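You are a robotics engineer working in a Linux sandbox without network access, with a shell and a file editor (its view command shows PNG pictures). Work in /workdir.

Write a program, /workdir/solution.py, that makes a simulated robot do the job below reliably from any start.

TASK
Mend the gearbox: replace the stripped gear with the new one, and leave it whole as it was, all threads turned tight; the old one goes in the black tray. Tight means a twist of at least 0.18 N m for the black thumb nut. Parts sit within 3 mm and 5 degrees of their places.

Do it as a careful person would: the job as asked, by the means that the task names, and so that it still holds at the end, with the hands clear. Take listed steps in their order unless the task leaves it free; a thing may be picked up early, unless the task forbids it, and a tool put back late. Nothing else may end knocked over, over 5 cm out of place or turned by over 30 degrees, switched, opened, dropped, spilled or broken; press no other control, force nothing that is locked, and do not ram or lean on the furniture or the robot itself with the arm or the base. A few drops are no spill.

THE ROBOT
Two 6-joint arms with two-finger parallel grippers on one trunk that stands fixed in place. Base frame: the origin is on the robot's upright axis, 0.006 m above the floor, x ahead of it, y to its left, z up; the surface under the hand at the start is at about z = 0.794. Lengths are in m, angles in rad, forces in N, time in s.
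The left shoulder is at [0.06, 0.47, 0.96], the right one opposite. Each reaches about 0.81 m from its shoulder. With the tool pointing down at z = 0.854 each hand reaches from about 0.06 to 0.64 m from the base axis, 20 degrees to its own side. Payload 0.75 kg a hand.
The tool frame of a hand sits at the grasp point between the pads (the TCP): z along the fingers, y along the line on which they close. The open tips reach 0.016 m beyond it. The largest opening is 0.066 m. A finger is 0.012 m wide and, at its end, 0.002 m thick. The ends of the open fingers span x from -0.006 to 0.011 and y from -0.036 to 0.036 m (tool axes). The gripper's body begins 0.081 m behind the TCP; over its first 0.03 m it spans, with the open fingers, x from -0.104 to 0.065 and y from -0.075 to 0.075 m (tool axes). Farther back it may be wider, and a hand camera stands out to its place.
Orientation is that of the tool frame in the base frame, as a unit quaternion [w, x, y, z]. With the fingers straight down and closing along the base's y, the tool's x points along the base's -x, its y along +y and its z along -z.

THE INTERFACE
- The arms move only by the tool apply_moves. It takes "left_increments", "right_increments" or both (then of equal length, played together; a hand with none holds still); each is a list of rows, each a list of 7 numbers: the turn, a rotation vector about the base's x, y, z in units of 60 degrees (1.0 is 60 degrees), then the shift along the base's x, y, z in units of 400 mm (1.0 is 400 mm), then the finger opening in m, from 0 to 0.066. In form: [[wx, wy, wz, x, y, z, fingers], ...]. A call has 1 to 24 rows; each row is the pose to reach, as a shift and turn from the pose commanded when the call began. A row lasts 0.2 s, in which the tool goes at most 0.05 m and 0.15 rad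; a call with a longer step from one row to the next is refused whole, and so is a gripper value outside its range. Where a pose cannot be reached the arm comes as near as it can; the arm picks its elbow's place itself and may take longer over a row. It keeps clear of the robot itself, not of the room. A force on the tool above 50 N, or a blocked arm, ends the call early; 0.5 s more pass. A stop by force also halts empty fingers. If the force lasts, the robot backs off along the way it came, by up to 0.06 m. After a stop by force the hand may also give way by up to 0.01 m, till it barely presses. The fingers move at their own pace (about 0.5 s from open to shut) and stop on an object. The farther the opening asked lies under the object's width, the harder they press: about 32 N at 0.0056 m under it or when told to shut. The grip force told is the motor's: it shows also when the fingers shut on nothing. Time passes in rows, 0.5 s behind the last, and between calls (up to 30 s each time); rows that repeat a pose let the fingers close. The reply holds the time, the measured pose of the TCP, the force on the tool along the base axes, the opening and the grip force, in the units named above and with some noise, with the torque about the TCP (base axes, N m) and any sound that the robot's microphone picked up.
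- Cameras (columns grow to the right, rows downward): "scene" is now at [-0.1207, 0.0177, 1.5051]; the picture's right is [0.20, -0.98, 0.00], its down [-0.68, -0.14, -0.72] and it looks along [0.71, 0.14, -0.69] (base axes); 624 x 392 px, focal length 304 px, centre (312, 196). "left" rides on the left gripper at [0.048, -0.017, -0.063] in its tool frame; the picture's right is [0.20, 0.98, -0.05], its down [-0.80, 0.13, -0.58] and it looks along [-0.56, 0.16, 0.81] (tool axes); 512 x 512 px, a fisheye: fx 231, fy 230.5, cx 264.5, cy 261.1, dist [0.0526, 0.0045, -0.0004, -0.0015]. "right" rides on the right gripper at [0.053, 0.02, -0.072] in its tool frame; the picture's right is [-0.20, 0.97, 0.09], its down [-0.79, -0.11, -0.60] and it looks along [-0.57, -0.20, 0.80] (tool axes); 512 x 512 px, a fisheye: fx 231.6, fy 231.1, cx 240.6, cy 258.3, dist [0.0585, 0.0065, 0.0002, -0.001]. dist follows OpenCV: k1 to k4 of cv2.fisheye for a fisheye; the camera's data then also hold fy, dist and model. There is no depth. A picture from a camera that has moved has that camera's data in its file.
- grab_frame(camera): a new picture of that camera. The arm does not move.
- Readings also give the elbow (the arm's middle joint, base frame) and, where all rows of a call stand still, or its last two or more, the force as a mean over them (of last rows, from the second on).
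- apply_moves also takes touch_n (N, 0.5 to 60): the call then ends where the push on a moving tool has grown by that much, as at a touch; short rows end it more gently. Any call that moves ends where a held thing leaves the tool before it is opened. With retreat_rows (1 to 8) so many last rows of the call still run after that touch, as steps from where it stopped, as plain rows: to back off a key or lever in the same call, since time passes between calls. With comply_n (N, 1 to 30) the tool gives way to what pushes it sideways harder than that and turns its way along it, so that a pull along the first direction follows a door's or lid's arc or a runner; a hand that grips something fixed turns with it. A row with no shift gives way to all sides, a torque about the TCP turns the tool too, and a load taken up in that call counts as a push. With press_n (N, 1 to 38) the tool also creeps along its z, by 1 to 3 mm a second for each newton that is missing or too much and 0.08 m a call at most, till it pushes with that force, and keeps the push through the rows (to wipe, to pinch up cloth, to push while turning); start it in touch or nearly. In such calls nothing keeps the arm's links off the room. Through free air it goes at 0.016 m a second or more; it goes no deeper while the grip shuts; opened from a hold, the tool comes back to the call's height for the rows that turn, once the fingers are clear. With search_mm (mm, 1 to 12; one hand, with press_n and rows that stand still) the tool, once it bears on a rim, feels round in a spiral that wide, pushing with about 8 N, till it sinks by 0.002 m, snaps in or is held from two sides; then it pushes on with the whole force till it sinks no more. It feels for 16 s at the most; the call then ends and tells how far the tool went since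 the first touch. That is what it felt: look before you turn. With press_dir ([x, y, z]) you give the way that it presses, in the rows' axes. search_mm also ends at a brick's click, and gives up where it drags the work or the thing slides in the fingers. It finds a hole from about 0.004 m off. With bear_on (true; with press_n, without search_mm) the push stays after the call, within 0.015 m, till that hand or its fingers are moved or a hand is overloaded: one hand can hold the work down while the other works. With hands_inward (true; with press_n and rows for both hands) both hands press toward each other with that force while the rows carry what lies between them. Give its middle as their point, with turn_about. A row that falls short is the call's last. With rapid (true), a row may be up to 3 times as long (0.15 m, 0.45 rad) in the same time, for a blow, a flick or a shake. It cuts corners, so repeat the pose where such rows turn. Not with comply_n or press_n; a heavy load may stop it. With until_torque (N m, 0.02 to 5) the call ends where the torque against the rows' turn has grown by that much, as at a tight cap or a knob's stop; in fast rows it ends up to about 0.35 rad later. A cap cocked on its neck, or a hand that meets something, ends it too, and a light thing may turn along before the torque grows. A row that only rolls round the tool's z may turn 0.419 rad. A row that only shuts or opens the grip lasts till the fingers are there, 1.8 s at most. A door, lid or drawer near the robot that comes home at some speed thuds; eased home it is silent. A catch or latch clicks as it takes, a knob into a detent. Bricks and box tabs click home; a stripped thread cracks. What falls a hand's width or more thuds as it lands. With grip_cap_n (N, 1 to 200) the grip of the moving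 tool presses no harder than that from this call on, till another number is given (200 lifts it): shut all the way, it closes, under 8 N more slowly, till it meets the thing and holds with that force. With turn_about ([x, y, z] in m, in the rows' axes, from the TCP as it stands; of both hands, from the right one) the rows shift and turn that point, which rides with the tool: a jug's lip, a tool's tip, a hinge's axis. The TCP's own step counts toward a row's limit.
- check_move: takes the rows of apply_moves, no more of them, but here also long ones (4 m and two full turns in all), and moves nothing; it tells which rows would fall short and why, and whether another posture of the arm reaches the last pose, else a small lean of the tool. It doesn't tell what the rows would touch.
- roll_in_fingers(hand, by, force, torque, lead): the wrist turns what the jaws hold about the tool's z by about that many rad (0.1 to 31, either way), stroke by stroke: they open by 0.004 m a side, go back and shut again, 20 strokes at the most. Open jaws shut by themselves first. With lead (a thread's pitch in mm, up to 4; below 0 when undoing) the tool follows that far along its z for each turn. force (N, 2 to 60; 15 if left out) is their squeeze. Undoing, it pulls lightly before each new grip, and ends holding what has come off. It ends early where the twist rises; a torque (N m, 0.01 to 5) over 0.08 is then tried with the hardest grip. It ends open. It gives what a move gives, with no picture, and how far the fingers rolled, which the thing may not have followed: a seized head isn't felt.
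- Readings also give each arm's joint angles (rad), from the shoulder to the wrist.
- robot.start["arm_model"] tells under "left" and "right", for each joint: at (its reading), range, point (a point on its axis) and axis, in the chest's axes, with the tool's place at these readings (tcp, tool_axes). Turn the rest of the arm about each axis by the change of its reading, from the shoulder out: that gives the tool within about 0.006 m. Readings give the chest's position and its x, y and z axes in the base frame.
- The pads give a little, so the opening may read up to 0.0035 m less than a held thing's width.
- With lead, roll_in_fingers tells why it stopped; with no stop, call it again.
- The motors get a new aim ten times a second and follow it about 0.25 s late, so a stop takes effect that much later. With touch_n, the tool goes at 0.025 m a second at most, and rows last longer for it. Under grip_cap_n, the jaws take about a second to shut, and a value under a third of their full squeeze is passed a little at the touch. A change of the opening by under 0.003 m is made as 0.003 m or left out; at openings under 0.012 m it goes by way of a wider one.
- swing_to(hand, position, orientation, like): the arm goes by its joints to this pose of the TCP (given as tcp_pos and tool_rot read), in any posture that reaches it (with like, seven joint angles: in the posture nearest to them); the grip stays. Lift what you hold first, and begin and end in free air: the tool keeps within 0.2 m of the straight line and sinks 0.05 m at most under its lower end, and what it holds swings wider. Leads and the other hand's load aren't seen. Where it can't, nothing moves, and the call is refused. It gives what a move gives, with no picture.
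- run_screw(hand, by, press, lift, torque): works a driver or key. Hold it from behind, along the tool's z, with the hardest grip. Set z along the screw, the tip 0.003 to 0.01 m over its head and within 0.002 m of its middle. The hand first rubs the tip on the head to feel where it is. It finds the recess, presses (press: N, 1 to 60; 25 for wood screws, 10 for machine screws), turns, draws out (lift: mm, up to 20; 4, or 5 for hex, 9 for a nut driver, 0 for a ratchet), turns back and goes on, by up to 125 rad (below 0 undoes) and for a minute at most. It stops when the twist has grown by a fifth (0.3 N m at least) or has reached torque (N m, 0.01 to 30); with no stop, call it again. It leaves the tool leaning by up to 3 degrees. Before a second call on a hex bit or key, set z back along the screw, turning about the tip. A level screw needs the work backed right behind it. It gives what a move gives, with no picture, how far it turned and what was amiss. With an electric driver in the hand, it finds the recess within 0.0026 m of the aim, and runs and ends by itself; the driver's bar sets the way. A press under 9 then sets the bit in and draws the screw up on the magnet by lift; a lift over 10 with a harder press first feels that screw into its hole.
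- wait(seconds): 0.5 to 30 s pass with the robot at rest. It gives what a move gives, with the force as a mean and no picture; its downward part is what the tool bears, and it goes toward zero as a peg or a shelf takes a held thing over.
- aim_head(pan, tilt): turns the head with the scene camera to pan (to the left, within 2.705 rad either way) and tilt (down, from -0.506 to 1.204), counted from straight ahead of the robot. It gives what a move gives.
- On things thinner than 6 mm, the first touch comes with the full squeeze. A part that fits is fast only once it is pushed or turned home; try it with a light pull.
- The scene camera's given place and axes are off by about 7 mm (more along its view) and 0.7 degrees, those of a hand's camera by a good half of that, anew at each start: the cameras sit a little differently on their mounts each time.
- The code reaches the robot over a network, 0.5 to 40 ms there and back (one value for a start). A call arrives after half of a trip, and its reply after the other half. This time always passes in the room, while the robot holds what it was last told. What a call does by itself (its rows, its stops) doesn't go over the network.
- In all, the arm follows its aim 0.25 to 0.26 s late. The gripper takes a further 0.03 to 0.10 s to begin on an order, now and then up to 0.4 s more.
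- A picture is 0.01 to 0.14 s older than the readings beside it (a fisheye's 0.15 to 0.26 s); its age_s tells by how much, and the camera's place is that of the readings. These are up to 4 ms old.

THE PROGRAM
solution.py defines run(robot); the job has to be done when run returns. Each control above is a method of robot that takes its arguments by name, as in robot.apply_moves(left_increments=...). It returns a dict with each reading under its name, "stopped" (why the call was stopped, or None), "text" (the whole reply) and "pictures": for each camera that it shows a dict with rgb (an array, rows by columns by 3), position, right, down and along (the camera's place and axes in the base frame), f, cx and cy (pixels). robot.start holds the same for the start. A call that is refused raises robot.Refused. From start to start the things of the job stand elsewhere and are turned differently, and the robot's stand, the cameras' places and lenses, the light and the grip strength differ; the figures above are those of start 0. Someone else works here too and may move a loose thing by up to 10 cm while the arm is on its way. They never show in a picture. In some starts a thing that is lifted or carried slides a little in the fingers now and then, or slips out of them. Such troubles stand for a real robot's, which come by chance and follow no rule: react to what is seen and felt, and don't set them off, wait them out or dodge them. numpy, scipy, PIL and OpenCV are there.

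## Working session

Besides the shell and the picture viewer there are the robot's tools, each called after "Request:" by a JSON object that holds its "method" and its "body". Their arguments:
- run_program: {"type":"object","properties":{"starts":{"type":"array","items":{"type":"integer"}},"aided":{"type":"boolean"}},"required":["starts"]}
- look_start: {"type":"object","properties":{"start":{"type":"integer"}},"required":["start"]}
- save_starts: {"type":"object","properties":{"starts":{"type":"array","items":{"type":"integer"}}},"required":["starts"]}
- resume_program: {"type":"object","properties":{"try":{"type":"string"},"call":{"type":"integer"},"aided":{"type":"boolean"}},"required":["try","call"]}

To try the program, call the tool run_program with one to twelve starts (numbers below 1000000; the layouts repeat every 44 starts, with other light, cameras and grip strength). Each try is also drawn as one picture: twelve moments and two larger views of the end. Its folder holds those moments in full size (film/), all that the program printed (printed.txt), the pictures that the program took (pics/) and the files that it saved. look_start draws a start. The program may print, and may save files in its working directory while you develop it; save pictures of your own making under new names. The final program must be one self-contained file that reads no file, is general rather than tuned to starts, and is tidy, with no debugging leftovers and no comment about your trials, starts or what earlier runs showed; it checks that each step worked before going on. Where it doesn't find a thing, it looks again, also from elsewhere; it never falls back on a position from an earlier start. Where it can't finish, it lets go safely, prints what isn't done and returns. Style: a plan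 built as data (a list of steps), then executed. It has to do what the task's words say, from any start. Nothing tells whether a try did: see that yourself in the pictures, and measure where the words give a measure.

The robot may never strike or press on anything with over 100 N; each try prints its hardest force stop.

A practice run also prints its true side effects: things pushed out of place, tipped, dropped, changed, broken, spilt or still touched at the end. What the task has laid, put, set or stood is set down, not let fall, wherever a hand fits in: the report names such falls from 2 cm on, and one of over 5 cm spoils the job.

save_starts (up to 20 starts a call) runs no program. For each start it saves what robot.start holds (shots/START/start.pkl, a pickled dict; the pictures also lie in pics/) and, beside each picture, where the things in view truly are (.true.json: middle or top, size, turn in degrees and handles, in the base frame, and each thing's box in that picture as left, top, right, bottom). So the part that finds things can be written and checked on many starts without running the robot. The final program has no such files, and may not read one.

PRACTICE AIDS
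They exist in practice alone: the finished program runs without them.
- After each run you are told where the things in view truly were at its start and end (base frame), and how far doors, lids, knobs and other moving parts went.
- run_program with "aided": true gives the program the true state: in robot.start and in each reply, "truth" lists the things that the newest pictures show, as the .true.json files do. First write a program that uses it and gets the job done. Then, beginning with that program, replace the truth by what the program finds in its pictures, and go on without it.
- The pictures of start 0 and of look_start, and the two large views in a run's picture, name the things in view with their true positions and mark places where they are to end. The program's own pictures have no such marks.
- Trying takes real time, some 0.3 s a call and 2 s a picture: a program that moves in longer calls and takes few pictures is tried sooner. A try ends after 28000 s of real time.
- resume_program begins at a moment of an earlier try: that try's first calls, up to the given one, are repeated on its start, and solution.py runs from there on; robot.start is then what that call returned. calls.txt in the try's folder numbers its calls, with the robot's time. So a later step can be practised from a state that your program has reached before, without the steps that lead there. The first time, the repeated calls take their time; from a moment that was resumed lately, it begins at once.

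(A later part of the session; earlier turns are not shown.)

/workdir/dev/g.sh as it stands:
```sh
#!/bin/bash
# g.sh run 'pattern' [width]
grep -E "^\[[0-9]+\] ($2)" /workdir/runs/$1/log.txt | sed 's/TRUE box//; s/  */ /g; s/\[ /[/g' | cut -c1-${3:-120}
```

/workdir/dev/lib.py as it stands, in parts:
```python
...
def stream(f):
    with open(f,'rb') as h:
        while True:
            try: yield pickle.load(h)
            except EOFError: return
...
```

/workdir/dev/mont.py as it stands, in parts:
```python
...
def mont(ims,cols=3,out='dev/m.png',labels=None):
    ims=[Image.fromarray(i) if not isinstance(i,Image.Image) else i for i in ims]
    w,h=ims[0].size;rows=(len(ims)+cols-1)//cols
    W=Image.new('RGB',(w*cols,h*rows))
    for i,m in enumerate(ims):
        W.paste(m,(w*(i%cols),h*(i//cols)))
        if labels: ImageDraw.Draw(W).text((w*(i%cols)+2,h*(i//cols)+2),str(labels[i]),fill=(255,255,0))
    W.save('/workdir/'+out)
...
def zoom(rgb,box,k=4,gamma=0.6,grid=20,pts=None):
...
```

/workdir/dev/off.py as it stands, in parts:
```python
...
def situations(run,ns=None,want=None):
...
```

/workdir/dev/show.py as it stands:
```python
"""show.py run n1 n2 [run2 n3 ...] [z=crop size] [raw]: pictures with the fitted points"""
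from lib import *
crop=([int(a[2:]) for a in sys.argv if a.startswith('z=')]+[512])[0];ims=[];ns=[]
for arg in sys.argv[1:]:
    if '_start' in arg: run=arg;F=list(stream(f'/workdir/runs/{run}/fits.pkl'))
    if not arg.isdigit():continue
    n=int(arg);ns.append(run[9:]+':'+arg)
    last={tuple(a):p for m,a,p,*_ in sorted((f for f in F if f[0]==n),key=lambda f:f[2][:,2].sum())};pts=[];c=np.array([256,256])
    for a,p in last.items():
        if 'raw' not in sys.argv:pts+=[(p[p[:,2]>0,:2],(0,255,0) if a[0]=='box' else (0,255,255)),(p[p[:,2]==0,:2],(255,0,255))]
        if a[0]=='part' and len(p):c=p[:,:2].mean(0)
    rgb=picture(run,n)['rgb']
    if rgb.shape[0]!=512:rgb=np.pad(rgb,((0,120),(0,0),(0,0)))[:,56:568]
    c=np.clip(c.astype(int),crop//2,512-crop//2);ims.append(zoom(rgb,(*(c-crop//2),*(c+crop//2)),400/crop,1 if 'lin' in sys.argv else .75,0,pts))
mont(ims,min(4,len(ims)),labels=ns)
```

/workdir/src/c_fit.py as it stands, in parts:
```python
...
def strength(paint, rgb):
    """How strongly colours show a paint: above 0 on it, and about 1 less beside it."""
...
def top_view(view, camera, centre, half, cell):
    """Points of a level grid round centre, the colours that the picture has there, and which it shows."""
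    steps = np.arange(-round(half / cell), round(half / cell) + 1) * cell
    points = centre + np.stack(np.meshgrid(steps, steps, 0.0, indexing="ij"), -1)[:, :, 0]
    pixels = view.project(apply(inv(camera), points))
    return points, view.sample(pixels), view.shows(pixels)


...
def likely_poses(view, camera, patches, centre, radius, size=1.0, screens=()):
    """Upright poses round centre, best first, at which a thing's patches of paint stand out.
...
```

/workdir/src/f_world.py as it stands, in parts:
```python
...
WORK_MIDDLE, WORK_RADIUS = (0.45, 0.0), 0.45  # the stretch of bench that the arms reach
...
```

Request:
{"method": "run_program", "body": {"starts": [133,134,135,136,137,138,140,154]}}

```text
start 133: the program ran to its end; ended at 1531 s after 1301 calls; force stops 0; side effects: none; picture: runs/023_start133/film.png
truly, at the start (base frame, m): gearbox middle [0.405, 0.046, 0.828], turned -90.0 degrees; blue gear middle [0.411, 0.086, 0.821], turned -90.0 degrees; new gear middle [0.331, 0.193, 0.811], turned -148.0 degrees; green gear middle [0.412, 0.028, 0.836], turned -90.0 degrees; orange pusher rod middle [0.396, -0.011, 0.84], turned -90.0 degrees; red gearbox cover middle [0.405, 0.046, 0.849], turned -90.0 degrees; black thumb nut middle [0.385, 0.113, 0.86], turned 62.0 degrees; black thumb nut middle [0.426, -0.016, 0.86], turned -86.0 degrees; stripped gear middle [0.412, 0.057, 0.829], turned -90.0 degrees; black tray top [0.343, -0.149, 0.801], turned -81.0 degrees; black tray middle [0.343, -0.149, 0.809], turned -81.0 degrees; white spares tray middle [0.35, 0.213, 0.802], turned -71.0 degrees; dart magazine middle [0.667, -0.096, 0.812], turned -91.0 degrees; gearbox leaflet middle [0.359, 0.504, 0.93], turned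 -87.0 degrees; upper feed lip middle [0.732, -0.098, 0.82], turned to -0.0 degrees (shut 0.0, open 10.0); charge current dial middle [0.668, 0.203, 0.832], turned to 183.4 degrees (shut 0.0, open 250.0)
truly, at the end (base frame, m): gearbox middle [0.39, 0.038, 0.828], turned -88.0 degrees; blue gear middle [0.395, 0.078, 0.821], turned -89.0 degrees; new gear middle [0.396, 0.049, 0.829], turned 137.0 degrees; green gear middle [0.397, 0.02, 0.836], turned -18.0 degrees; orange pusher rod middle [0.382, -0.018, 0.84], turned -89.0 degrees; red gearbox cover middle [0.39, 0.038, 0.849], turned -88.0 degrees; black thumb nut middle [0.368, 0.104, 0.859], turned 134.0 degrees; black thumb nut middle [0.411, -0.023, 0.859], turned 41.0 degrees; stripped gear middle [0.664, 0.306, 0.811], turned -12.0 degrees; black tray top [0.343, -0.149, 0.801], turned -81.0 degrees; gearbox leaflet middle [0.357, 0.505, 0.93], turned -85.0 degrees
truly, parts that move: upper feed lip turns from 0 (shut) to 10 (open) degrees: -0 at the start, -0 to -0 on the way, -0 at the end; charge current dial turns from 0 (shut) to 250 (open) degrees: 183.4 at the start, 183.4 to 183.4 on the way, 183.4 at the end; charger start button slides from 0 (shut) to 2 (open) mm: -0 at the start, -0 to -0 on the way, -0 at the end; left flywheel turns from 0 (shut) to 360 (open) degrees: 0 at the start, 0 to 0 on the way, 0 at the end; right flywheel turns from 0 (shut) to 360 (open) degrees: 0 at the start, 0 to 0 on the way, 0 at the end; magazine follower slides from 0 (shut) to 68 (open) mm: -0 at the start, -0 to -0 on the way, -0 at the end; rev button slides from 0 (shut) to 2 (open) mm: -0 at the start, -0 to -0 on the way, -0 at the end; discharger start button slides from 0 (shut) to 2 (open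) mm: -0 at the start, -0 to -0 on the way, -0 at the end
unscrew the second nut: stopped in row 8 (right hand): the held thing left the tool; the commanded pose is now the measured one
discard the stripped gear: the stripped gear is not where it was
put back the green gear: the green gear is not where it was
put back the cover: stopped in row 5 (right hand): the held thing left the tool; the commanded pose is now the measured one
DONE

start 134: the program ran to its end; ended at 706 s after 496 calls; force stops 0; side effects: none; picture: runs/023_start134/film.png
truly, at the start (base frame, m): gearbox middle [0.317, -0.002, 0.827], turned -82.0 degrees; blue gear middle [0.318, 0.034, 0.821], turned -82.0 degrees; new gear middle [0.37, 0.223, 0.811], turned 74.0 degrees; green gear middle [0.325, -0.018, 0.834], turned -82.0 degrees; orange pusher rod middle [0.315, -0.056, 0.837], turned -82.0 degrees; red gearbox cover middle [0.317, -0.002, 0.846], turned -82.0 degrees; black thumb nut middle [0.291, 0.056, 0.855], turned 49.0 degrees; black thumb nut middle [0.343, -0.056, 0.857], turned 162.0 degrees; stripped gear middle [0.321, 0.008, 0.827], turned -82.0 degrees; black tray top [0.435, -0.103, 0.805], turned 50.0 degrees; black tray middle [0.435, -0.103, 0.812], turned 50.0 degrees; white spares tray middle [0.385, 0.2, 0.804], turned -90.0 degrees; dart magazine middle [0.63, -0.114, 0.812], turned -96.0 degrees; charge current dial middle [0.659, 0.184, 0.834], turned to 226.1 degrees (shut 0.0, open 250.0); left flywheel middle [0.607, -0.368, 0.847], turned to 0.0 degrees (shut 0.0, open 360.0); upper feed lip middle [0.691, -0.121, 0.82], turned to -0.0 degrees (shut 0.0, open 10.0)
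truly, at the end (base frame, m): gearbox middle [0.315, -0.001, 0.827], turned -83.0 degrees; blue gear middle [0.316, 0.035, 0.821], turned -83.0 degrees; new gear middle [0.37, 0.223, 0.811], turned 74.0 degrees; green gear middle [0.293, 0.143, 0.807], turned 13.0 degrees; orange pusher rod middle [0.302, -0.313, 0.804], turned 30.0 degrees; red gearbox cover middle [0.34, -0.201, 0.801], turned 150.0 degrees; black thumb nut middle [0.405, 0.059, 0.806], turned 110.0 degrees; black thumb nut middle [0.275, -0.252, 0.806], turned -108.0 degrees; stripped gear middle [0.431, -0.109, 0.813], turned -124.0 degrees; black tray top [0.435, -0.103, 0.805], turned 50.0 degrees; gearbox leaflet middle [0.364, 0.539, 0.932], turned -87.0 degrees
truly, parts that move: charge current dial turns from 0 (shut) to 250 (open) degrees: 226.1 at the start, 226.1 to 226.1 on the way, 226.1 at the end; left flywheel turns from 0 (shut) to 360 (open) degrees: 0 at the start, 0 to 0 on the way, 0 at the end; upper feed lip turns from 0 (shut) to 10 (open) degrees: -0 at the start, -0 to -0 on the way, -0 at the end; charger start button slides from 0 (shut) to 2 (open) mm: -0 at the start, -0 to -0 on the way, -0 at the end; charger box lid turns from 0 (shut) to 170 (open) degrees: -0 at the start, -0 to -0 on the way, -0 at the end; lower feed lip turns from 0 (shut) to 10 (open) degrees: -0 at the start, -0 to -0 on the way, -0 at the end; magazine follower slides from 0 (shut) to 63 (open) mm: -0 at the start, -0 to -0 on the way, -0 at the end; right flywheel turns from 0 (shut) to 360 (open) degrees: 0 at the start, 0 to 0 on the way, 0 at the end
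put in the new gear: the new gear is not where it was
FAILED 7 the new gear is nowhere to be seen

start 135: the program ran to its end; ended at 1444 s after 1276 calls; force stops 0; side effects: none; picture: runs/023_start135/film.png
truly, at the start (base frame, m): gearbox middle [0.476, 0.132, 0.838], turned -62.0 degrees; blue gear middle [0.464, 0.167, 0.832], turned -62.0 degrees; new gear middle [0.511, -0.1, 0.822], turned 13.0 degrees; green gear middle [0.489, 0.12, 0.845], turned -62.0 degrees; orange pusher rod middle [0.493, 0.081, 0.849], turned -62.0 degrees; red gearbox cover middle [0.476, 0.132, 0.857], turned -62.0 degrees; black thumb nut middle [0.432, 0.178, 0.867], turned 11.0 degrees; black thumb nut middle [0.519, 0.09, 0.867], turned 46.0 degrees; stripped gear middle [0.477, 0.143, 0.839], turned -62.0 degrees; black tray top [0.496, 0.321, 0.814], turned -93.0 degrees; white spares tray middle [0.499, -0.085, 0.815], turned -106.0 degrees; black tray middle [0.496, 0.321, 0.821], turned -93.0 degrees; gearbox leaflet middle [0.449, 0.623, 0.943], turned -90.0 degrees; yellow pack main plug middle [0.702, 0.431, 0.817], turned 71.0 degrees; dart magazine middle [0.72, -0.032, 0.824], turned -96.0 degrees; charge current dial middle [0.746, 0.266, 0.845], turned to 231.9 degrees (shut 0.0, open 250.0)
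truly, at the end (base frame, m): gearbox middle [0.468, 0.14, 0.838], turned -62.0 degrees; blue gear middle [0.456, 0.175, 0.832], turned -62.0 degrees; new gear middle [0.469, 0.151, 0.839], turned 99.0 degrees; green gear middle [0.482, 0.128, 0.845], turned -59.0 degrees; orange pusher rod middle [0.486, 0.09, 0.849], turned -62.0 degrees; red gearbox cover middle [0.468, 0.141, 0.857], turned -62.0 degrees; black thumb nut middle [0.423, 0.185, 0.866], turned 108.0 degrees; black thumb nut middle [0.512, 0.098, 0.866], turned -132.0 degrees; stripped gear middle [0.495, 0.324, 0.822], turned -44.0 degrees; black tray top [0.496, 0.321, 0.814], turned -93.0 degrees; gearbox leaflet middle [0.449, 0.623, 0.943], turned -90.0 degrees
truly, parts that move: charge current dial turns from 0 (shut) to 250 (open) degrees: 231.9 at the start, 231.9 to 231.9 on the way, 231.9 at the end; upper feed lip turns from 0 (shut) to 10 (open) degrees: -0 at the start, -0 to -0 on the way, -0 at the end; magazine follower slides from 0 (shut) to 64 (open) mm: -0 at the start, -0 to -0 on the way, -0 at the end; left flywheel turns from 0 (shut) to 360 (open) degrees: 0 at the start, 0 to 0 on the way, 0 at the end; right flywheel turns from 0 (shut) to 360 (open) degrees: 0 at the start, 0 to 0 on the way, 0 at the end; charger start button slides from 0 (shut) to 2 (open) mm: -0 at the start, -0 to -0 on the way, -0 at the end
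screw on the second nut: the second nut has shifted in the fingers
screw on the second nut: the fingers do not hold the second nut
DONE

start 136: the program ran to its end; ended at 858 s after 651 calls; force stops 0; side effects: none; picture: runs/023_start136/film.png
truly, at the start (base frame, m): gearbox middle [0.33, 0.029, 0.823], turned -78.0 degrees; blue gear middle [0.328, 0.066, 0.817], turned -78.0 degrees; new gear middle [0.4, 0.247, 0.808], turned -50.0 degrees; green gear middle [0.339, 0.014, 0.83], turned -78.0 degrees; orange pusher rod middle [0.332, -0.024, 0.834], turned -78.0 degrees; red gearbox cover middle [0.33, 0.029, 0.842], turned -78.0 degrees; black thumb nut middle [0.299, 0.085, 0.853], turned 175.0 degrees; black thumb nut middle [0.359, -0.022, 0.853], turned 139.0 degrees; stripped gear middle [0.333, 0.04, 0.824], turned -78.0 degrees; black tray top [0.455, -0.104, 0.801], turned 170.0 degrees; black tray middle [0.455, -0.104, 0.809], turned 170.0 degrees; dart magazine middle [0.615, -0.089, 0.809], turned -94.0 degrees; white spares tray middle [0.387, 0.252, 0.8], turned -78.0 degrees; upper feed lip middle [0.678, -0.094, 0.817], turned to -0.0 degrees (shut 0.0, open 10.0); left flywheel middle [0.603, -0.343, 0.843], turned to 0.0 degrees (shut 0.0, open 360.0); torn foam dart middle [0.681, -0.188, 0.805], turned -37.0 degrees
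truly, at the end (base frame, m): gearbox middle [0.327, 0.028, 0.823], turned -77.0 degrees; blue gear middle [0.324, 0.064, 0.817], turned -77.0 degrees; green gear middle [0.336, 0.013, 0.83], turned -77.0 degrees; orange pusher rod middle [0.329, -0.025, 0.834], turned -77.0 degrees; red gearbox cover middle [0.31, 0.077, 0.842], turned -75.0 degrees; black thumb nut middle [0.422, 0.074, 0.802], turned 178.0 degrees; black thumb nut middle [0.307, -0.117, 0.802], turned 163.0 degrees; stripped gear middle [0.451, -0.107, 0.81], turned 153.0 degrees; black tray top [0.455, -0.104, 0.801], turned 170.0 degrees; gearbox leaflet middle [0.331, 0.531, 0.928], turned -86.0 degrees
truly, parts that move: upper feed lip turns from 0 (shut) to 10 (open) degrees: -0 at the start, -0 to -0 on the way, -0 at the end; left flywheel turns from 0 (shut) to 360 (open) degrees: 0 at the start, 0 to 0 on the way, 0 at the end; charge current dial turns from 0 (shut) to 250 (open) degrees: 178.9 at the start, 178.9 to 178.9 on the way, 178.9 at the end; charger start button slides from 0 (shut) to 2 (open) mm: -0 at the start, -0 to -0 on the way, -0 at the end; magazine follower slides from 0 (shut) to 65 (open) mm: -0 at the start, -0 to -0 on the way, -0 at the end; right flywheel turns from 0 (shut) to 360 (open) degrees: 0 at the start, 0 to 0 on the way, 0 at the end; charger box lid turns from 0 (shut) to 170 (open) degrees: -0 at the start, -0 to -0 on the way, -0 at the end; lower feed lip turns from 0 (shut) to 10 (open) degrees: -0 at the start, -0 to -0 on the way, -0 at the end
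put back the cover: stopped in row 11 (left hand): the held thing left the tool; the commanded pose is now the measured one
put back the cover: stopped in row 4 (left hand): the arm was blocked (forearm on something outside); the commanded pose is now the measured one
put back the cover: stopped in row 4 (left hand): the arm was blocked (forearm on something outside); the commanded pose is now the measured one
put back the cover: stopped in row 5 (left hand): the arm was blocked (forearm on something outside); the commanded pose is now the measured one
put back the cover: stopped in row 5 (left hand): the arm was blocked (forearm on something outside); the commanded pose is now the measured one
put back the cover: stopped in row 5 (left hand): the arm was blocked (forearm on something outside); the commanded pose is now the measured one
FAILED 11 it went wrong 6 times

start 137: the program ran to its end; ended at 1385 s after 1217 calls; force stops 0; side effects: none; picture: runs/023_start137/film.png
truly, at the start (base frame, m): gearbox middle [0.495, 0.148, 0.831], turned -107.0 degrees; blue gear middle [0.512, 0.184, 0.824], turned -107.0 degrees; new gear middle [0.528, 0.288, 0.813], turned 53.0 degrees; green gear middle [0.495, 0.128, 0.838], turned -107.0 degrees; orange pusher rod middle [0.468, 0.095, 0.842], turned -107.0 degrees; red gearbox cover middle [0.495, 0.148, 0.851], turned -107.0 degrees; black thumb nut middle [0.495, 0.218, 0.862], turned -109.0 degrees; black thumb nut middle [0.495, 0.081, 0.862], turned -170.0 degrees; stripped gear middle [0.504, 0.156, 0.831], turned -107.0 degrees; black tray top [0.551, -0.029, 0.805], turned 171.0 degrees; white spares tray middle [0.515, 0.31, 0.804], turned -93.0 degrees; gearbox leaflet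 middle [0.52, 0.589, 0.932], turned -95.0 degrees; black tray middle [0.551, -0.029, 0.813], turned 171.0 degrees
truly, at the end (base frame, m): gearbox middle [0.488, 0.134, 0.831], turned -107.0 degrees; blue gear middle [0.505, 0.17, 0.824], turned -107.0 degrees; new gear middle [0.497, 0.142, 0.831], turned 36.0 degrees; green gear middle [0.488, 0.114, 0.838], turned -164.0 degrees; orange pusher rod middle [0.461, 0.081, 0.842], turned -107.0 degrees; red gearbox cover middle [0.488, 0.134, 0.851], turned -107.0 degrees; black thumb nut middle [0.488, 0.204, 0.861], turned -159.0 degrees; black thumb nut middle [0.488, 0.068, 0.861], turned 145.0 degrees; stripped gear middle [0.552, -0.025, 0.814], turned -39.0 degrees; black tray top [0.551, -0.029, 0.805], turned 171.0 degrees; gearbox leaflet middle [0.522, 0.595, 0.932], turned -94.0 degrees
truly, parts that move: charge current dial turns from 0 (shut) to 250 (open) degrees: 218.9 at the start, 218.9 to 218.9 on the way, 218.9 at the end; charger start button slides from 0 (shut) to 2 (open) mm: -0 at the start, -0 to -0 on the way, -0 at the end; upper feed lip turns from 0 (shut) to 10 (open) degrees: -0 at the start, -0 to -0 on the way, -0 at the end; left flywheel turns from 0 (shut) to 360 (open) degrees: 0 at the start, 0 to 0 on the way, 0 at the end; right flywheel turns from 0 (shut) to 360 (open) degrees: 0 at the start, 0 to 0 on the way, 0 at the end; magazine follower slides from 0 (shut) to 68 (open) mm: -0 at the start, -0 to -0 on the way, -0 at the end; battery type switch slides from 0 (shut) to 6 (open) mm: 0 at the start, 0 to 0 on the way, 0 at the end
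DONE

start 138: the program ran to its end; ended at 1451 s after 1219 calls; force stops 0; side effects: pusher nut1 on the floor; picture: runs/023_start138/film.png
truly, at the start (base frame, m): gearbox middle [0.41, 0.192, 0.836], turned -102.0 degrees; blue gear middle [0.424, 0.231, 0.829], turned -102.0 degrees; new gear middle [0.421, 0.355, 0.818], turned 140.0 degrees; green gear middle [0.412, 0.171, 0.844], turned -102.0 degrees; orange pusher rod middle [0.387, 0.135, 0.848], turned -102.0 degrees; red gearbox cover middle [0.41, 0.192, 0.858], turned -102.0 degrees; black thumb nut middle [0.404, 0.264, 0.868], turned -102.0 degrees; black thumb nut middle [0.416, 0.124, 0.87], turned 123.0 degrees; stripped gear middle [0.418, 0.201, 0.836], turned -102.0 degrees; black tray top [0.409, -0.051, 0.808], turned -76.0 degrees; black tray middle [0.409, -0.051, 0.816], turned -76.0 degrees; white spares tray middle [0.424, 0.366, 0.809], turned -84.0 degrees; gearbox leaflet middle [0.367, 0.653, 0.937], turned -86.0 degrees
truly, at the end (base frame, m): gearbox middle [0.345, 0.271, 0.836], turned 142.0 degrees; blue gear middle [0.374, 0.24, 0.829], turned 143.0 degrees; new gear middle [0.35, 0.259, 0.836], turned 164.0 degrees; green gear middle [0.326, 0.277, 0.844], turned 116.0 degrees; orange pusher rod middle [0.304, 0.315, 0.848], turned 142.0 degrees; red gearbox cover middle [0.346, 0.27, 0.858], turned 142.0 degrees; black thumb nut middle [0.413, 0.244, 0.868], turned -167.0 degrees; stripped gear middle [0.407, -0.052, 0.818], turned -1.0 degrees; black tray top [0.41, -0.05, 0.808], turned -76.0 degrees; gearbox leaflet middle [0.367, 0.653, 0.937], turned -86.0 degrees; white spares tray middle [0.424, 0.366, 0.809], turned -84.0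 degrees
truly, parts that move: charger start button slides from 0 (shut) to 2 (open) mm: -0 at the start, -0 to -0 on the way, -0 at the end; charge current dial turns from 0 (shut) to 250 (open) degrees: 245 at the start, 245 to 245 on the way, 245 at the end; upper feed lip turns from 0 (shut) to 10 (open) degrees: -0 at the start, -0 to -0 on the way, -0 at the end; magazine follower slides from 0 (shut) to 62 (open) mm: -0 at the start, -0 to -0 on the way, -0 at the end; left flywheel turns from 0 (shut) to 360 (open) degrees: 0 at the start, 0 to 0 on the way, 0 at the end; right flywheel turns from 0 (shut) to 360 (open) degrees: 0 at the start, 0 to 0 on the way, 0 at the end; rev button slides from 0 (shut) to 2 (open) mm: -0 at the start, -0 to -0 on the way, -0 at the end; battery type switch slides from 0 (shut) to 6 (open) mm: 0 at the start, 0 to 0 on the way, 0 at the end
discard the stripped gear: the black tray is not where it was
put back the cover: stopped in row 5 (left hand): the held thing left the tool; the commanded pose is now the measured one
screw on the first nut: the gearbox moved with the first nut
screw on the second nut: stopped in row 2 (left hand): the held thing left the tool; the commanded pose is now the measured one
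FAILED 13 the second nut is nowhere to be seen

start 140: the program ran to its end; ended at 1203 s after 1022 calls; force stops 0; side effects: none; picture: runs/023_start140/film.png
truly, at the start (base frame, m): gearbox middle [0.332, -0.083, 0.832], turned -81.0 degrees; blue gear middle [0.333, -0.046, 0.825], turned -81.0 degrees; new gear middle [0.382, 0.144, 0.816], turned 167.0 degrees; green gear middle [0.34, -0.099, 0.839], turned -81.0 degrees; orange pusher rod middle [0.331, -0.136, 0.842], turned -81.0 degrees; red gearbox cover middle [0.332, -0.083, 0.851], turned -81.0 degrees; black thumb nut middle [0.306, -0.025, 0.86], turned -95.0 degrees; black thumb nut middle [0.359, -0.136, 0.859], turned -81.0 degrees; stripped gear middle [0.337, -0.072, 0.832], turned -81.0 degrees; black tray top [0.458, -0.198, 0.809], turned 173.0 degrees; white spares tray middle [0.371, 0.145, 0.809], turned -86.0 degrees; black tray middle [0.458, -0.198, 0.817], turned 173.0 degrees; gearbox leaflet middle [0.401, 0.441, 0.936], turned -96.0 degrees
truly, at the end (base frame, m): gearbox middle [0.322, -0.09, 0.832], turned -85.0 degrees; blue gear middle [0.325, -0.054, 0.825], turned -85.0 degrees; new gear middle [0.327, -0.08, 0.832], turned -23.0 degrees; orange pusher rod middle [0.318, -0.144, 0.842], turned -85.0 degrees; red gearbox cover middle [0.323, -0.091, 0.85], turned -85.0 degrees; black thumb nut middle [0.299, -0.032, 0.859], turned -25.0 degrees; black thumb nut middle [0.345, -0.145, 0.859], turned 94.0 degrees; stripped gear middle [0.458, -0.196, 0.818], turned -111.0 degrees; black tray top [0.458, -0.198, 0.809], turned 173.0 degrees; gearbox leaflet middle [0.401, 0.441, 0.936], turned -96.0 degrees
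truly, parts that move: upper feed lip turns from 0 (shut) to 10 (open) degrees: -0 at the start, -0 to -0 on the way, -0 at the end; charger start button slides from 0 (shut) to 2 (open) mm: -0 at the start, -0 to -0 on the way, -0 at the end; charge current dial turns from 0 (shut) to 250 (open) degrees: 136.4 at the start, 136.4 to 136.4 on the way, 136.4 at the end; magazine follower slides from 0 (shut) to 68 (open) mm: -0 at the start, -0 to -0 on the way, -0 at the end; left flywheel turns from 0 (shut) to 360 (open) degrees: 0 at the start, 0 to 0 on the way, 0 at the end; right flywheel turns from 0 (shut) to 360 (open) degrees: 0 at the start, 0 to 0 on the way, 0 at the end; rev button slides from 0 (shut) to 2 (open) mm: -0 at the start, -0 to -0 on the way, -0 at the end
DONE

start 154: the program ran to its end; ended at 1362 s after 1164 calls; force stops 0; side effects: none; picture: runs/023_start154/film.png
truly, at the start (base frame, m): gearbox middle [0.44, 0.049, 0.825], turned -83.0 degrees; blue gear middle [0.442, 0.085, 0.819], turned -83.0 degrees; new gear middle [0.461, -0.141, 0.81], turned 157.0 degrees; green gear middle [0.448, 0.033, 0.832], turned -83.0 degrees; orange pusher rod middle [0.438, -0.003, 0.835], turned -83.0 degrees; red gearbox cover middle [0.44, 0.049, 0.844], turned -83.0 degrees; black thumb nut middle [0.416, 0.106, 0.852], turned -83.0 degrees; black thumb nut middle [0.465, -0.004, 0.853], turned -45.0 degrees; stripped gear middle [0.445, 0.059, 0.825], turned -83.0 degrees; black tray top [0.387, 0.27, 0.801], turned -79.0 degrees; white spares tray middle [0.458, -0.158, 0.802], turned -75.0 degrees; black tray middle [0.387, 0.27, 0.809], turned -79.0 degrees; dart magazine middle [0.708, -0.084, 0.812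], turned -96.0 degrees
truly, at the end (base frame, m): gearbox middle [0.432, 0.063, 0.825], turned -83.0 degrees; blue gear middle [0.434, 0.099, 0.819], turned -83.0 degrees; new gear middle [0.436, 0.073, 0.825], turned 15.0 degrees; green gear middle [0.44, 0.047, 0.832], turned -73.0 degrees; orange pusher rod middle [0.429, 0.009, 0.835], turned -83.0 degrees; red gearbox cover middle [0.432, 0.062, 0.844], turned -83.0 degrees; black thumb nut middle [0.407, 0.12, 0.852], turned 69.0 degrees; black thumb nut middle [0.456, 0.009, 0.852], turned 170.0 degrees; stripped gear middle [0.378, 0.274, 0.81], turned -26.0 degrees; black tray top [0.387, 0.27, 0.801], turned -79.0 degrees; gearbox leaflet middle [0.438, 0.631, 0.93], turned -95.0 degrees; black tray middle [0.387, 0.27, 0.809], turned -79.0 degrees
truly, parts that move: upper feed lip turns from 0 (shut) to 10 (open) degrees: -0 at the start, -0 to -0 on the way, -0 at the end; charge current dial turns from 0 (shut) to 250 (open) degrees: 50 at the start, 50 to 50 on the way, 50 at the end; magazine follower slides from 0 (shut) to 69 (open) mm: -0 at the start, -0 to -0 on the way, -0 at the end; left flywheel turns from 0 (shut) to 360 (open) degrees: 0 at the start, 0 to 0 on the way, 0 at the end; right flywheel turns from 0 (shut) to 360 (open) degrees: 0 at the start, 0 to 0 on the way, 0 at the end; rev button slides from 0 (shut) to 2 (open) mm: -0 at the start, -0 to -0 on the way, -0 at the end; charger start button slides from 0 (shut) to 2 (open) mm: -0 at the start, -0 to -0 on the way, -0 at the end; cell button slides from 0 (shut) to 2 (open) mm: -0 at the start, -0 to -0 on the way, -0 at the end
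put back the rod: the rod is not where it was
DONE
```

```bash
cd /workdir/dev; cat > ev.sh <<'EOF'
#!/bin/bash
# ev.sh RUN a b [exclude]: log lines between calls
awk -v a=$2 -v b=$3 '{n=substr($1,2)+0; if(n>=a&&n<=b)print}' /workdir/runs/$1/log.txt | grep -vE "^\[[0-9]+\] (${4:-go|trim|reach|land|part|box}) " | sed 's/TRUE box//; s/  */ /g; s/\[ /[/g' | cut -c1-140
EOF
chmod +x ev.sh; for r in 133 134 135 136 138 154; do echo == $r; ./g.sh 023_start$r 'MISHAP|letgo|found' 100; done
```

```text
== 133
[62] found black tray [634.8 208.5 801.6]
[65] found white tray [357.3 212.6 801.6]
[327] MISHAP stopped in row 8 (right hand): the held thing left the tool; the commanded pose is now 
[329] letgo second nut 0.0 True [369.7 -40.3 857.3]
[515] MISHAP the stripped gear is not where it was
[525] found stripped gear [618.1 203.4 801.2]
[626] MISHAP the green gear is not where it was
[635] found green gear [433.5 252.2 796.8]
[757] MISHAP stopped in row 5 (right hand): the held thing left the tool; the commanded pose is now 
[759] letgo cover 0.0 False [414.3 -291. 898.8]
[768] found cover [415.4 -293. 796. ]
== 134
[44] found black tray [433.1 -103.4 801.9]
[54] found white tray [854.3 -78.3 801.9]
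[78] found new gear [634.3 -413.3 795.6]
[438] MISHAP the new gear is not where it was
== 135
[42] found white tray [500.9 -86.2 809.6]
[47] found black tray [500.1 321.4 809.6]
[946] MISHAP the second nut has shifted in the fingers
[947] letgo second nut 0.0226 True [435.1 129.3 849.5]
[1149] MISHAP the fingers do not hold the second nut
[1150] letgo second nut 0.0 True [435.9 129. 857.2]
== 136
[42] found black tray [454.9 -105. 796.3]
[47] found white tray [394.5 250.7 796.3]
[585] MISHAP stopped in row 11 (left hand): the held thing left the tool; the commanded pose is now 
[586] letgo cover 0.0 False [327. 33.9 883.2]
[630] MISHAP stopped in row 4 (left hand): the arm was blocked (forearm on something outside); the c
[639] MISHAP stopped in row 4 (left hand): the arm was blocked (forearm on something outside); the c
[642] MISHAP stopped in row 5 (left hand): the arm was blocked (forearm on something outside); the c
[645] MISHAP stopped in row 5 (left hand): the arm was blocked (forearm on something outside); the c
[648] MISHAP stopped in row 5 (left hand): the arm was blocked (forearm on something outside); the c
== 138
[41] found black tray [415.6 -50.4 803.3]
[46] found white tray [425.2 363.6 803.3]
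[389] MISHAP the black tray is not where it was
[390] letgo stripped gear 0.0148 False [408.2 4.2 909.1]
[412] found stripped gear [436. 47.1 798. ]
[670] MISHAP stopped in row 5 (left hand): the held thing left the tool; the commanded pose is now t
[671] letgo cover 0.0 False [520. 137.2 904.4]
[681] found cover [517.5 137.4 808.9]
[775] MISHAP the gearbox moved with the first nut
[776] letgo first nut 0.0244 True [411.8 266.7 865.4]
[1142] MISHAP stopped in row 2 (left hand): the held thing left the tool; the commanded pose is now 
[1143] letgo second nut 0.0 False [287.7 311.8 868.4]
== 154
[42] found white tray [456.4 -157.4 802.2]
[47] found black tray [381.9 269. 802.2]
[574] MISHAP the rod is not where it was
[583] found rod [521.7 340.4 796.9]
```

```bash
cd /workdir/dev; for r in 133 134 138; do echo == $r; ./g.sh 023_start$r 'part (black|white)' 100 | awk '$6>0.45'; done; python3 show.py 023_start133 $(./g.sh 023_start133 'part black' | cut -d']' -f1 | tr -d '[' | uniq | head -3) 023_start134 $(./g.sh 023_start134 'part white' | cut -d']' -f1 | tr -d '[' | uniq | head -3) 023_start138 $(./g.sh 023_start138 'part black' | cut -d']' -f1 | tr -d '[' | uniq | sed -n 2,4p)
```

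```text
== 133
[45] part black tray 94 0.46 [3.7 -8.4 4.2 1.2 0.5 94.9]
[49] part black tray 91 0.57 [10.8 -2.7 18.1 0.6 0.5 -35.2]
[62] part black tray 116 0.73 [14.7 2. -17. -0.4 3.4 -38.7]
[65] part white tray 106 0.88 [1.6 0.5 -4.3 0.9 4.6 -37.6]
[499] part black tray 115 0.77 [4.2 1.9 -15.6 0.3 1.4 -57.2]
[554] part black tray 111 0.62 [-0.2 3.2 -0.1 -0.3 0.3 75.8]
[554] part black tray 96 0.71 [2.8 0.2 2.9 2.3 1.5 76.2]
== 134
[44] part black tray 126 0.94 [-3.1 6.2 2.8 -1.8 1.4 -41.5]
[48] part white tray 92 0.49 [7.9 12.9 2. 2.5 2. 55.1]
[54] part white tray 80 0.86 [17.9 -10.7 -19. 1. 7.4 43.5]
[54] part white tray 72 0.57 [14.5 9.4 -8.5 -4.3 2.5 -41. ]
[419] part black tray 115 0.8 [-0.6 -3.1 0.6 0.3 -0.8 99.5]
== 138
[41] part black tray 120 0.92 [-0.1 5.7 2.2 2.8 -0.7 -31.8]
[46] part white tray 108 0.93 [-1.5 2.1 -1.8 -1.5 1.4 -14.8]
[379] part black tray 114 0.46 [12.5 -10.7 2.5 -0.1 -0.6 304.1]
[441] part black tray 117 0.93 [3.6 0.5 -0.9 1.2 0.7 -20.8]
```

View /workdir/dev/m.png

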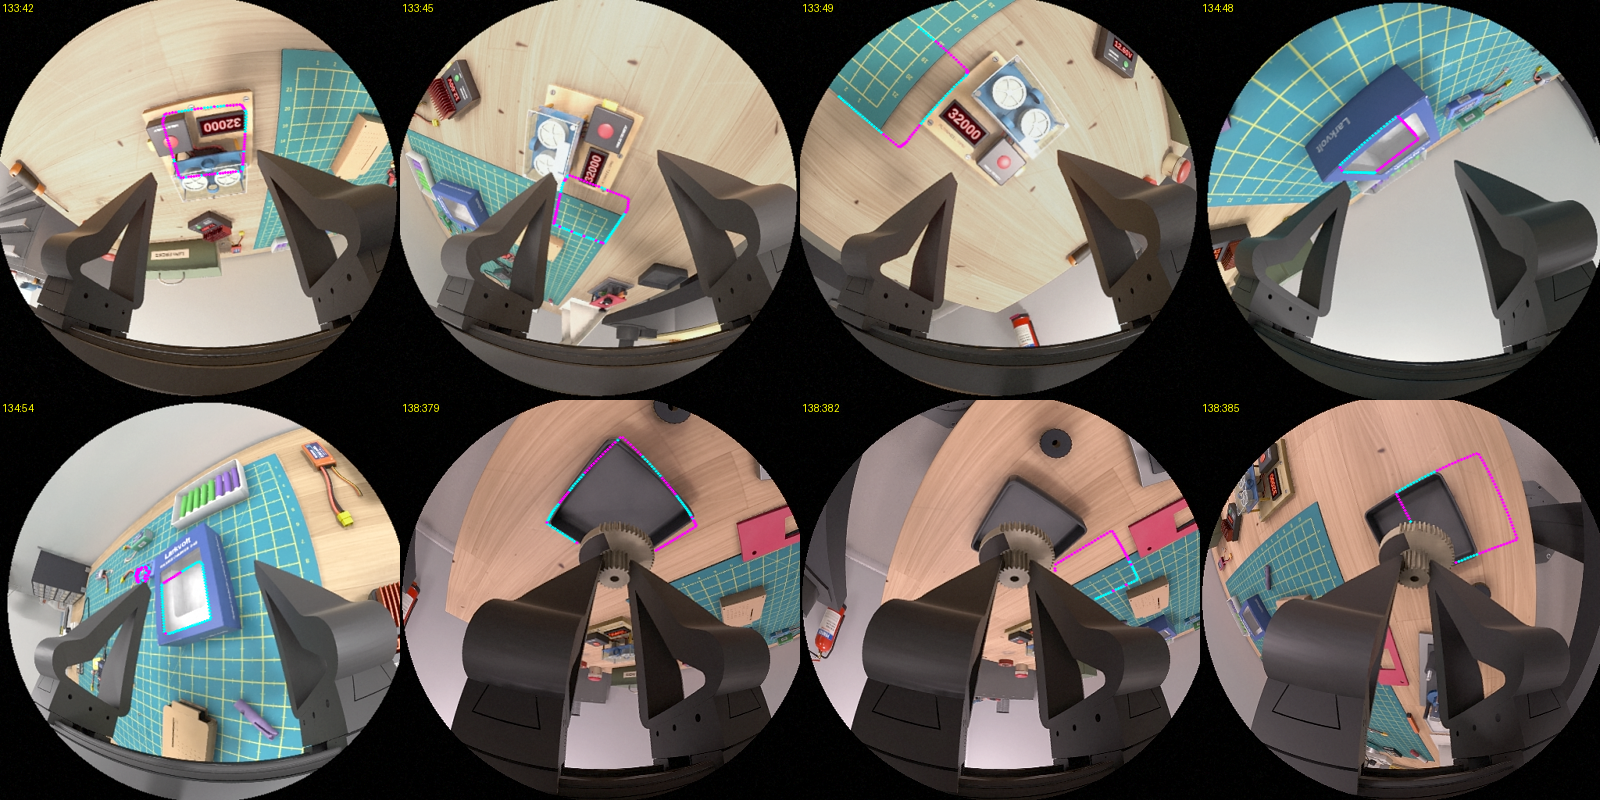

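```bash
cd /workdir/dev; for r in 133 134; do echo == $r; ./g.sh 023_start$r 'suggest (bl|wh)' 100 | head -12; done; cat t4.py; python3 - <<'EOF'
from off import *
ims=[]
for r in (133,134):
    n,job,arm,view,T,st=next(situations(f'023_start{r}'));ims.append(zoom(view.rgb,(0,0,624,392),1.25,1,0,[]))
mont(ims,2)
EOF
```

```text
== 133
[4] suggest black tray 0 26 0.5 [301.7 370.9]
[4] suggest black tray 1 22 0.73 [632. -386.2]
[4] suggest black tray 2 22 0.68 [677.3 187.6]
[4] suggest black tray 3 22 0.55 [848.6 -71.1]
[4] suggest black tray 4 18 0.45 [761.2 321.4]
[4] suggest black tray 5 32 0.25 [214.8 -183. ]
[4] suggest white tray 0 26 0.77 [349.2 204.7]
[4] suggest white tray 1 26 0.54 [404.9 333.2]
[4] suggest white tray 2 22 0.68 [876.6 -115. ]
[4] suggest white tray 3 26 0.38 [367. 332.2]
[4] suggest white tray 4 26 0.58 [332.2 253.4]
[4] suggest white tray 5 22 0.55 [580.5 417.5]
== 134
[4] suggest black tray 0 26 0.77 [568.6 -397.2]
[4] suggest black tray 1 26 0.54 [299.6 408.1]
[4] suggest black tray 2 22 0.55 [662.1 171.5]
[4] suggest black tray 3 18 0.2 [754. 299.2]
[4] suggest black tray 4 22 0.5 [759.6 -142.2]
[4] suggest black tray 5 28 1.0 [429.6 -108.2]
[4] suggest white tray 0 26 0.73 [378.3 193. ]
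[4] suggest white tray 1 18 0.85 [883.8 -142. ]
[4] suggest white tray 2 26 0.5 [402.5 370. ]
[4] suggest white tray 3 26 0.27 [329.1 329.8]
[4] suggest white tray 4 22 0.5 [675.2 -395.7]
[4] suggest white tray 5 26 0.5 [424.4 192.4]
from lib import *
import time,os
def cases():
    for d in sorted(glob.glob('/workdir/runs/0*_start*')):
        run=d.split('/')[-1];s=int(run.split('start')[1])
        try:
            if run[:3]=='014':
                L,P,st,ex=load(run);yield run,s,[r for r in P.values() if 'scene' in r['pictures']][0]['pictures']['scene']
            elif run>'015' and os.path.exists(d+'/calls.pkl'):
                n,k,a,r=next(c for c in stream(d+'/calls.pkl') if c[1]=='grab_frame')
                if a['camera']=='scene' and n<12:yield run,s,picture(run,n)
        except Exception as e:print(run,repr(e))
if __name__=='__main__':
  C=list({s:(r,s,p) for r,s,p in cases() if s<46}.values())+[('s',s,start(s)['pictures']['scene']) for s in range(46)];t0=time.time()
  for run,s,pic in C:
    T=truth(s);w=World(Fake(start(s)));v=View(pic);o=[];bad=0;off=0
    for p,n in((w.case,'gearbox'),(w.spares,'white spares tray'),(w.bin,'black tray')):
        G=w.suggest(v,p);e=[norm(g[:2,3]-T[n]['centre'][:2]-off) for g in G];i=int(np.argmin(e)) if e else -1
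        if p is w.case:w.state[:4]=*G[0][:3,3],yaw_of(G[0]);off=G[0][:2,3]-T[n]['centre'][:2];dy=round(np.degrees(wrap(yaw_of(G[0])-np.radians(T[n]['yaw']))));o+=[dy];bad|=abs(dy)>6
        else:p.local=G[0]
        o+=[(i,round(e[0]*1e3))];bad|=e[0]>(.05 if p is w.case else .02)
    if bad:print(run,s,o)
  print(len(C),(time.time()-t0)/len(C))
```

View /workdir/dev/m.png

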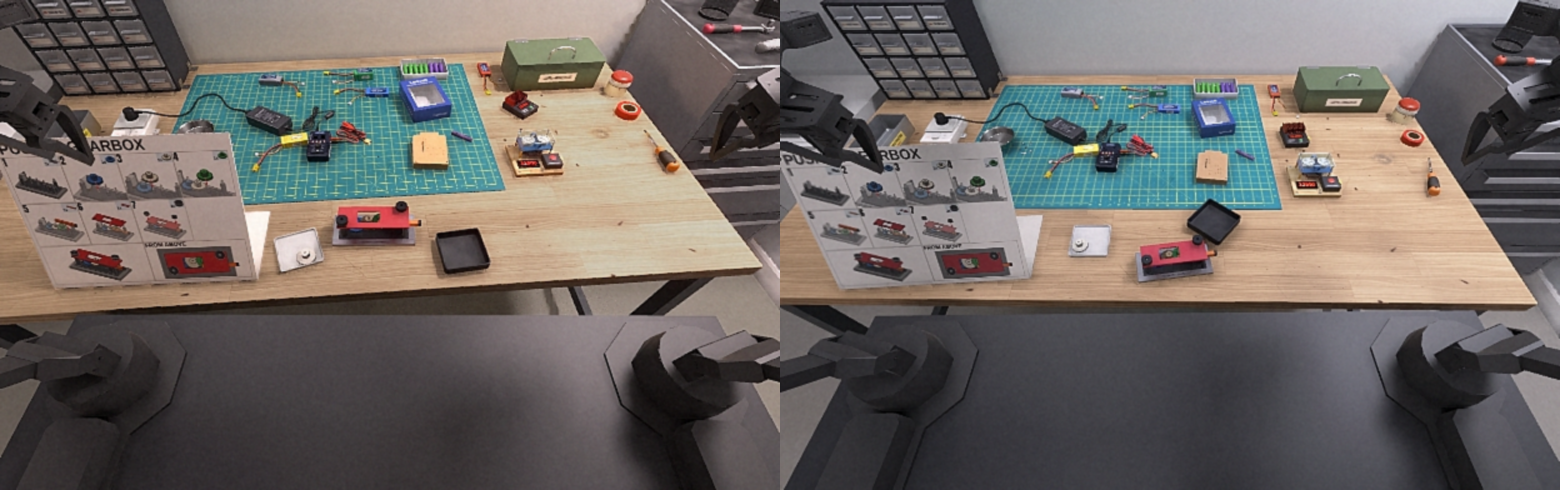

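```bash
cd /workdir/dev; python3 - <<'EOF'
from off import *
ims=[]
for r in (133,134):
    n,job,arm,view,T,st=next(situations(f'023_start{r}'));w=job.world
    G=likely_poses(view,view.pose,w.bin.patches,np.r_[WORK_MIDDLE,w.table],WORK_RADIUS)
    print([(g[:2,3]*1000).astype(int).tolist() for g in G])
    points,rgb,seen=top_view(view,view.pose,np.r_[WORK_MIDDLE,w.table+.018],.52,.0034)
    v=np.zeros(seen.shape);v[seen]=np.clip(strength('black',rgb[seen]),0,1.2)
    ims+=[zoom(rgb[::-1,::-1].copy(),(0,0,305,305),1.3,1,0,[]),zoom(np.dstack([v[::-1,::-1]*210]*3),(0,0,305,305),1.3,1,0,[])]
mont(ims,4)
EOF
```

```text
[[299, 373], [638, -376], [384, 71], [672, 188], [823, -71], [754, 322], [374, 20], [213, -191], [295, 421], [354, -154]]
[[576, -390], [295, 407], [655, 171], [748, 298], [295, 13], [778, -147], [436, -113], [391, -89], [724, -356], [785, -99]]
```

View /workdir/dev/m.png

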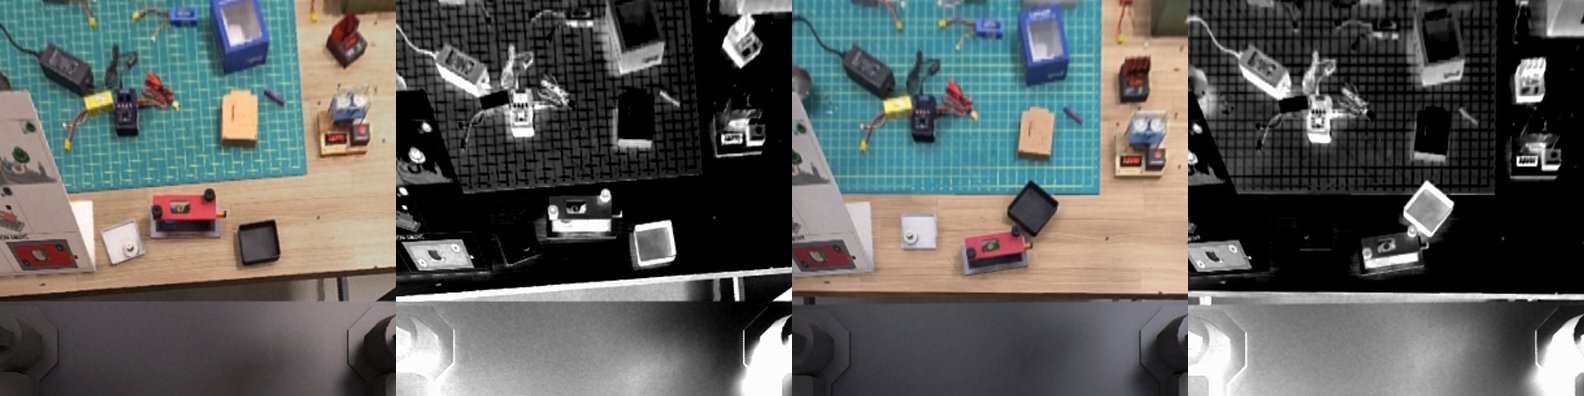

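```bash
cd /workdir/dev; cat > slip.py <<'EOF'
"""for each 'left the tool' stop: the calls since the grip"""
from lib import *
for run in sys.argv[1:]:
    C=list(stream(f'/workdir/runs/{run}/calls.pkl'))
    for i,(n,k,a,r) in enumerate(C):
        if 'left the tool' in (r.get('stopped') or ''):
            h=[x for x in a if 'incr' in x][0].split('_')[0];j=max(j for j in range(i+1) if 'grip_cap_n' in C[j][2]);p0=np.array(C[j][3][h+'_tcp_pos']);print(run,n,r['stopped'][:18],'cap',C[j][2]['grip_cap_n'],[l for l in r['text'].split('\n') if 'ound' in l or 'thud' in l])
            for m,kk,aa,rr in C[max(j,i-5):i+3]:
                if kk!='grab_frame':print('   ',m,kk[:5],len(aa.get(h+'_increments',[])),round(rr['t']-C[j][3]['t'],1),((np.array(rr[h+'_tcp_pos'])-p0)*1000).round(),rr[h+'_opening'],rr[h+'_grip_force'],[l for l in rr['text'].split('\n') if 'ound' in l or 'thud' in l] or '')
EOF
python3 slip.py 023_start{133,135,136,138}; ./ev.sh 023_start135 925 960;  ./ev.sh 023_start135 1120 1165
```

```text
023_start133 327 stopped in row 8 ( cap 15 []
    326 apply 4 0.0 [0. 0. 0.] 0.0249 13.8 
    327 apply 15 2.7 [ 0. -1. -3.] 0.0 10.6 
    328 wait 0 3.7 [ 0. -1. -3.] 0.0 10.7 
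    329 wait 0 4.7 [ 0. -1. -3.] 0.0 10.4 
023_start133 757 stopped in row 5 ( cap 25 []
    752 wait 0 1.0 [ 0. -0.  0.] 0.0594 23.4 
    754 apply 3 2.5 [ 4.  1. 11.] 0.0594 22.9 
    755 wait 0 3.5 [ 4.  1. 11.] 0.0594 22.8 
    757 apply 5 6.1 [  7.   6. 102.] 0.0117 0.0 
    758 wait 0 7.1 [  7.   6. 102.] 0.0 21.9 
    759 wait 0 8.1 [  7.   6. 102.] 0.0 22.3 
023_start136 585 stopped in row 11  cap 25 []
    581 apply 2 2.2 [ 1. -1.  9.] 0.0539 23.0 
    582 wait 0 3.2 [ 1. -1.  9.] 0.0539 22.7 
    584 apply 5 5.0 [  3.  -3. 100.] 0.0539 22.7 
    585 apply 11 8.3 [  58. -192.   88.] 0.0122 0.0 
    586 wait 0 9.3 [  58. -190.   88.] 0.0 18.3 
    587 apply 2 10.2 [  61. -193.   88.] 0.0 18.3 
023_start138 670 stopped in row 5 ( cap 25 []
    665 wait 0 1.0 [0. 0. 0.] 0.0618 23.0 
    667 apply 2 2.2 [-2.  0.  6.] 0.0618 22.8 
    668 wait 0 3.3 [-2. -0.  6.] 0.0618 22.8 
    670 apply 5 5.9 [-3. -2. 99.] 0.013 0.1 
    671 wait 0 6.9 [-3. -1. 99.] 0.0 5.9 
    672 apply 2 7.8 [-4. -3. 99.] 0.0 5.6 
023_start138 1142 stopped in row 2 ( cap 25 []
    1138 apply 4 21.0 [-71. 271.  66.] 0.0257 22.5 
    1139 apply 4 22.4 [-70. 271.  66.] 0.0257 22.5 
    1140 apply 4 23.7 [-71. 272.  66.] 0.0257 22.3 
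    1141 apply 4 25.0 [-71. 272.  66.] 0.0257 22.2 
    1142 apply 2 26.1 [-72. 272.  64.] 0.012 0.1 
    1143 wait 0 27.1 [-72. 273.  64.] 0.0 6.9 ['heard: thud, thud']
    1144 apply 2 28.0 [-69. 271.  62.] 0.0 7.0 
[926] hold 0.0228 [0.1 -0.2 24. ] [2.8 1.1 -0. ] True
[932] hold 0.0228 [-0.3 -0.1 25.5] [1.4 14.3 -0. ] True
[936] blocked
[938] hold 0.0223 [0.2 -0. 26.7] [-0.9 40.8 0. ] True
[944] down 0 -6.69 [1.6 -1.2 6.8 -22.7 -17.9 2.1]
[946] MISHAP the second nut has shifted in the fingers
[947] letgo second nut 0.0226 True [435.1 129.3 849.5]
[960] look True
[1137] twist 26 0.01 0.03 0.03 -0.02 0.02 0.07 0.01 -0.02 0.0 0.01 0.04 -0.02 0.05 0.0 0.0226
[1140] hold 0.0226 [-0.4 0. 21.4] [-2.8 6.7 -0. ] True
[1140] nut -1.12 0.0226 4.25
[1149] MISHAP the fingers do not hold the second nut
[1150] letgo second nut 0.0 True [435.9 129. 857.2]
[1163] look True
```

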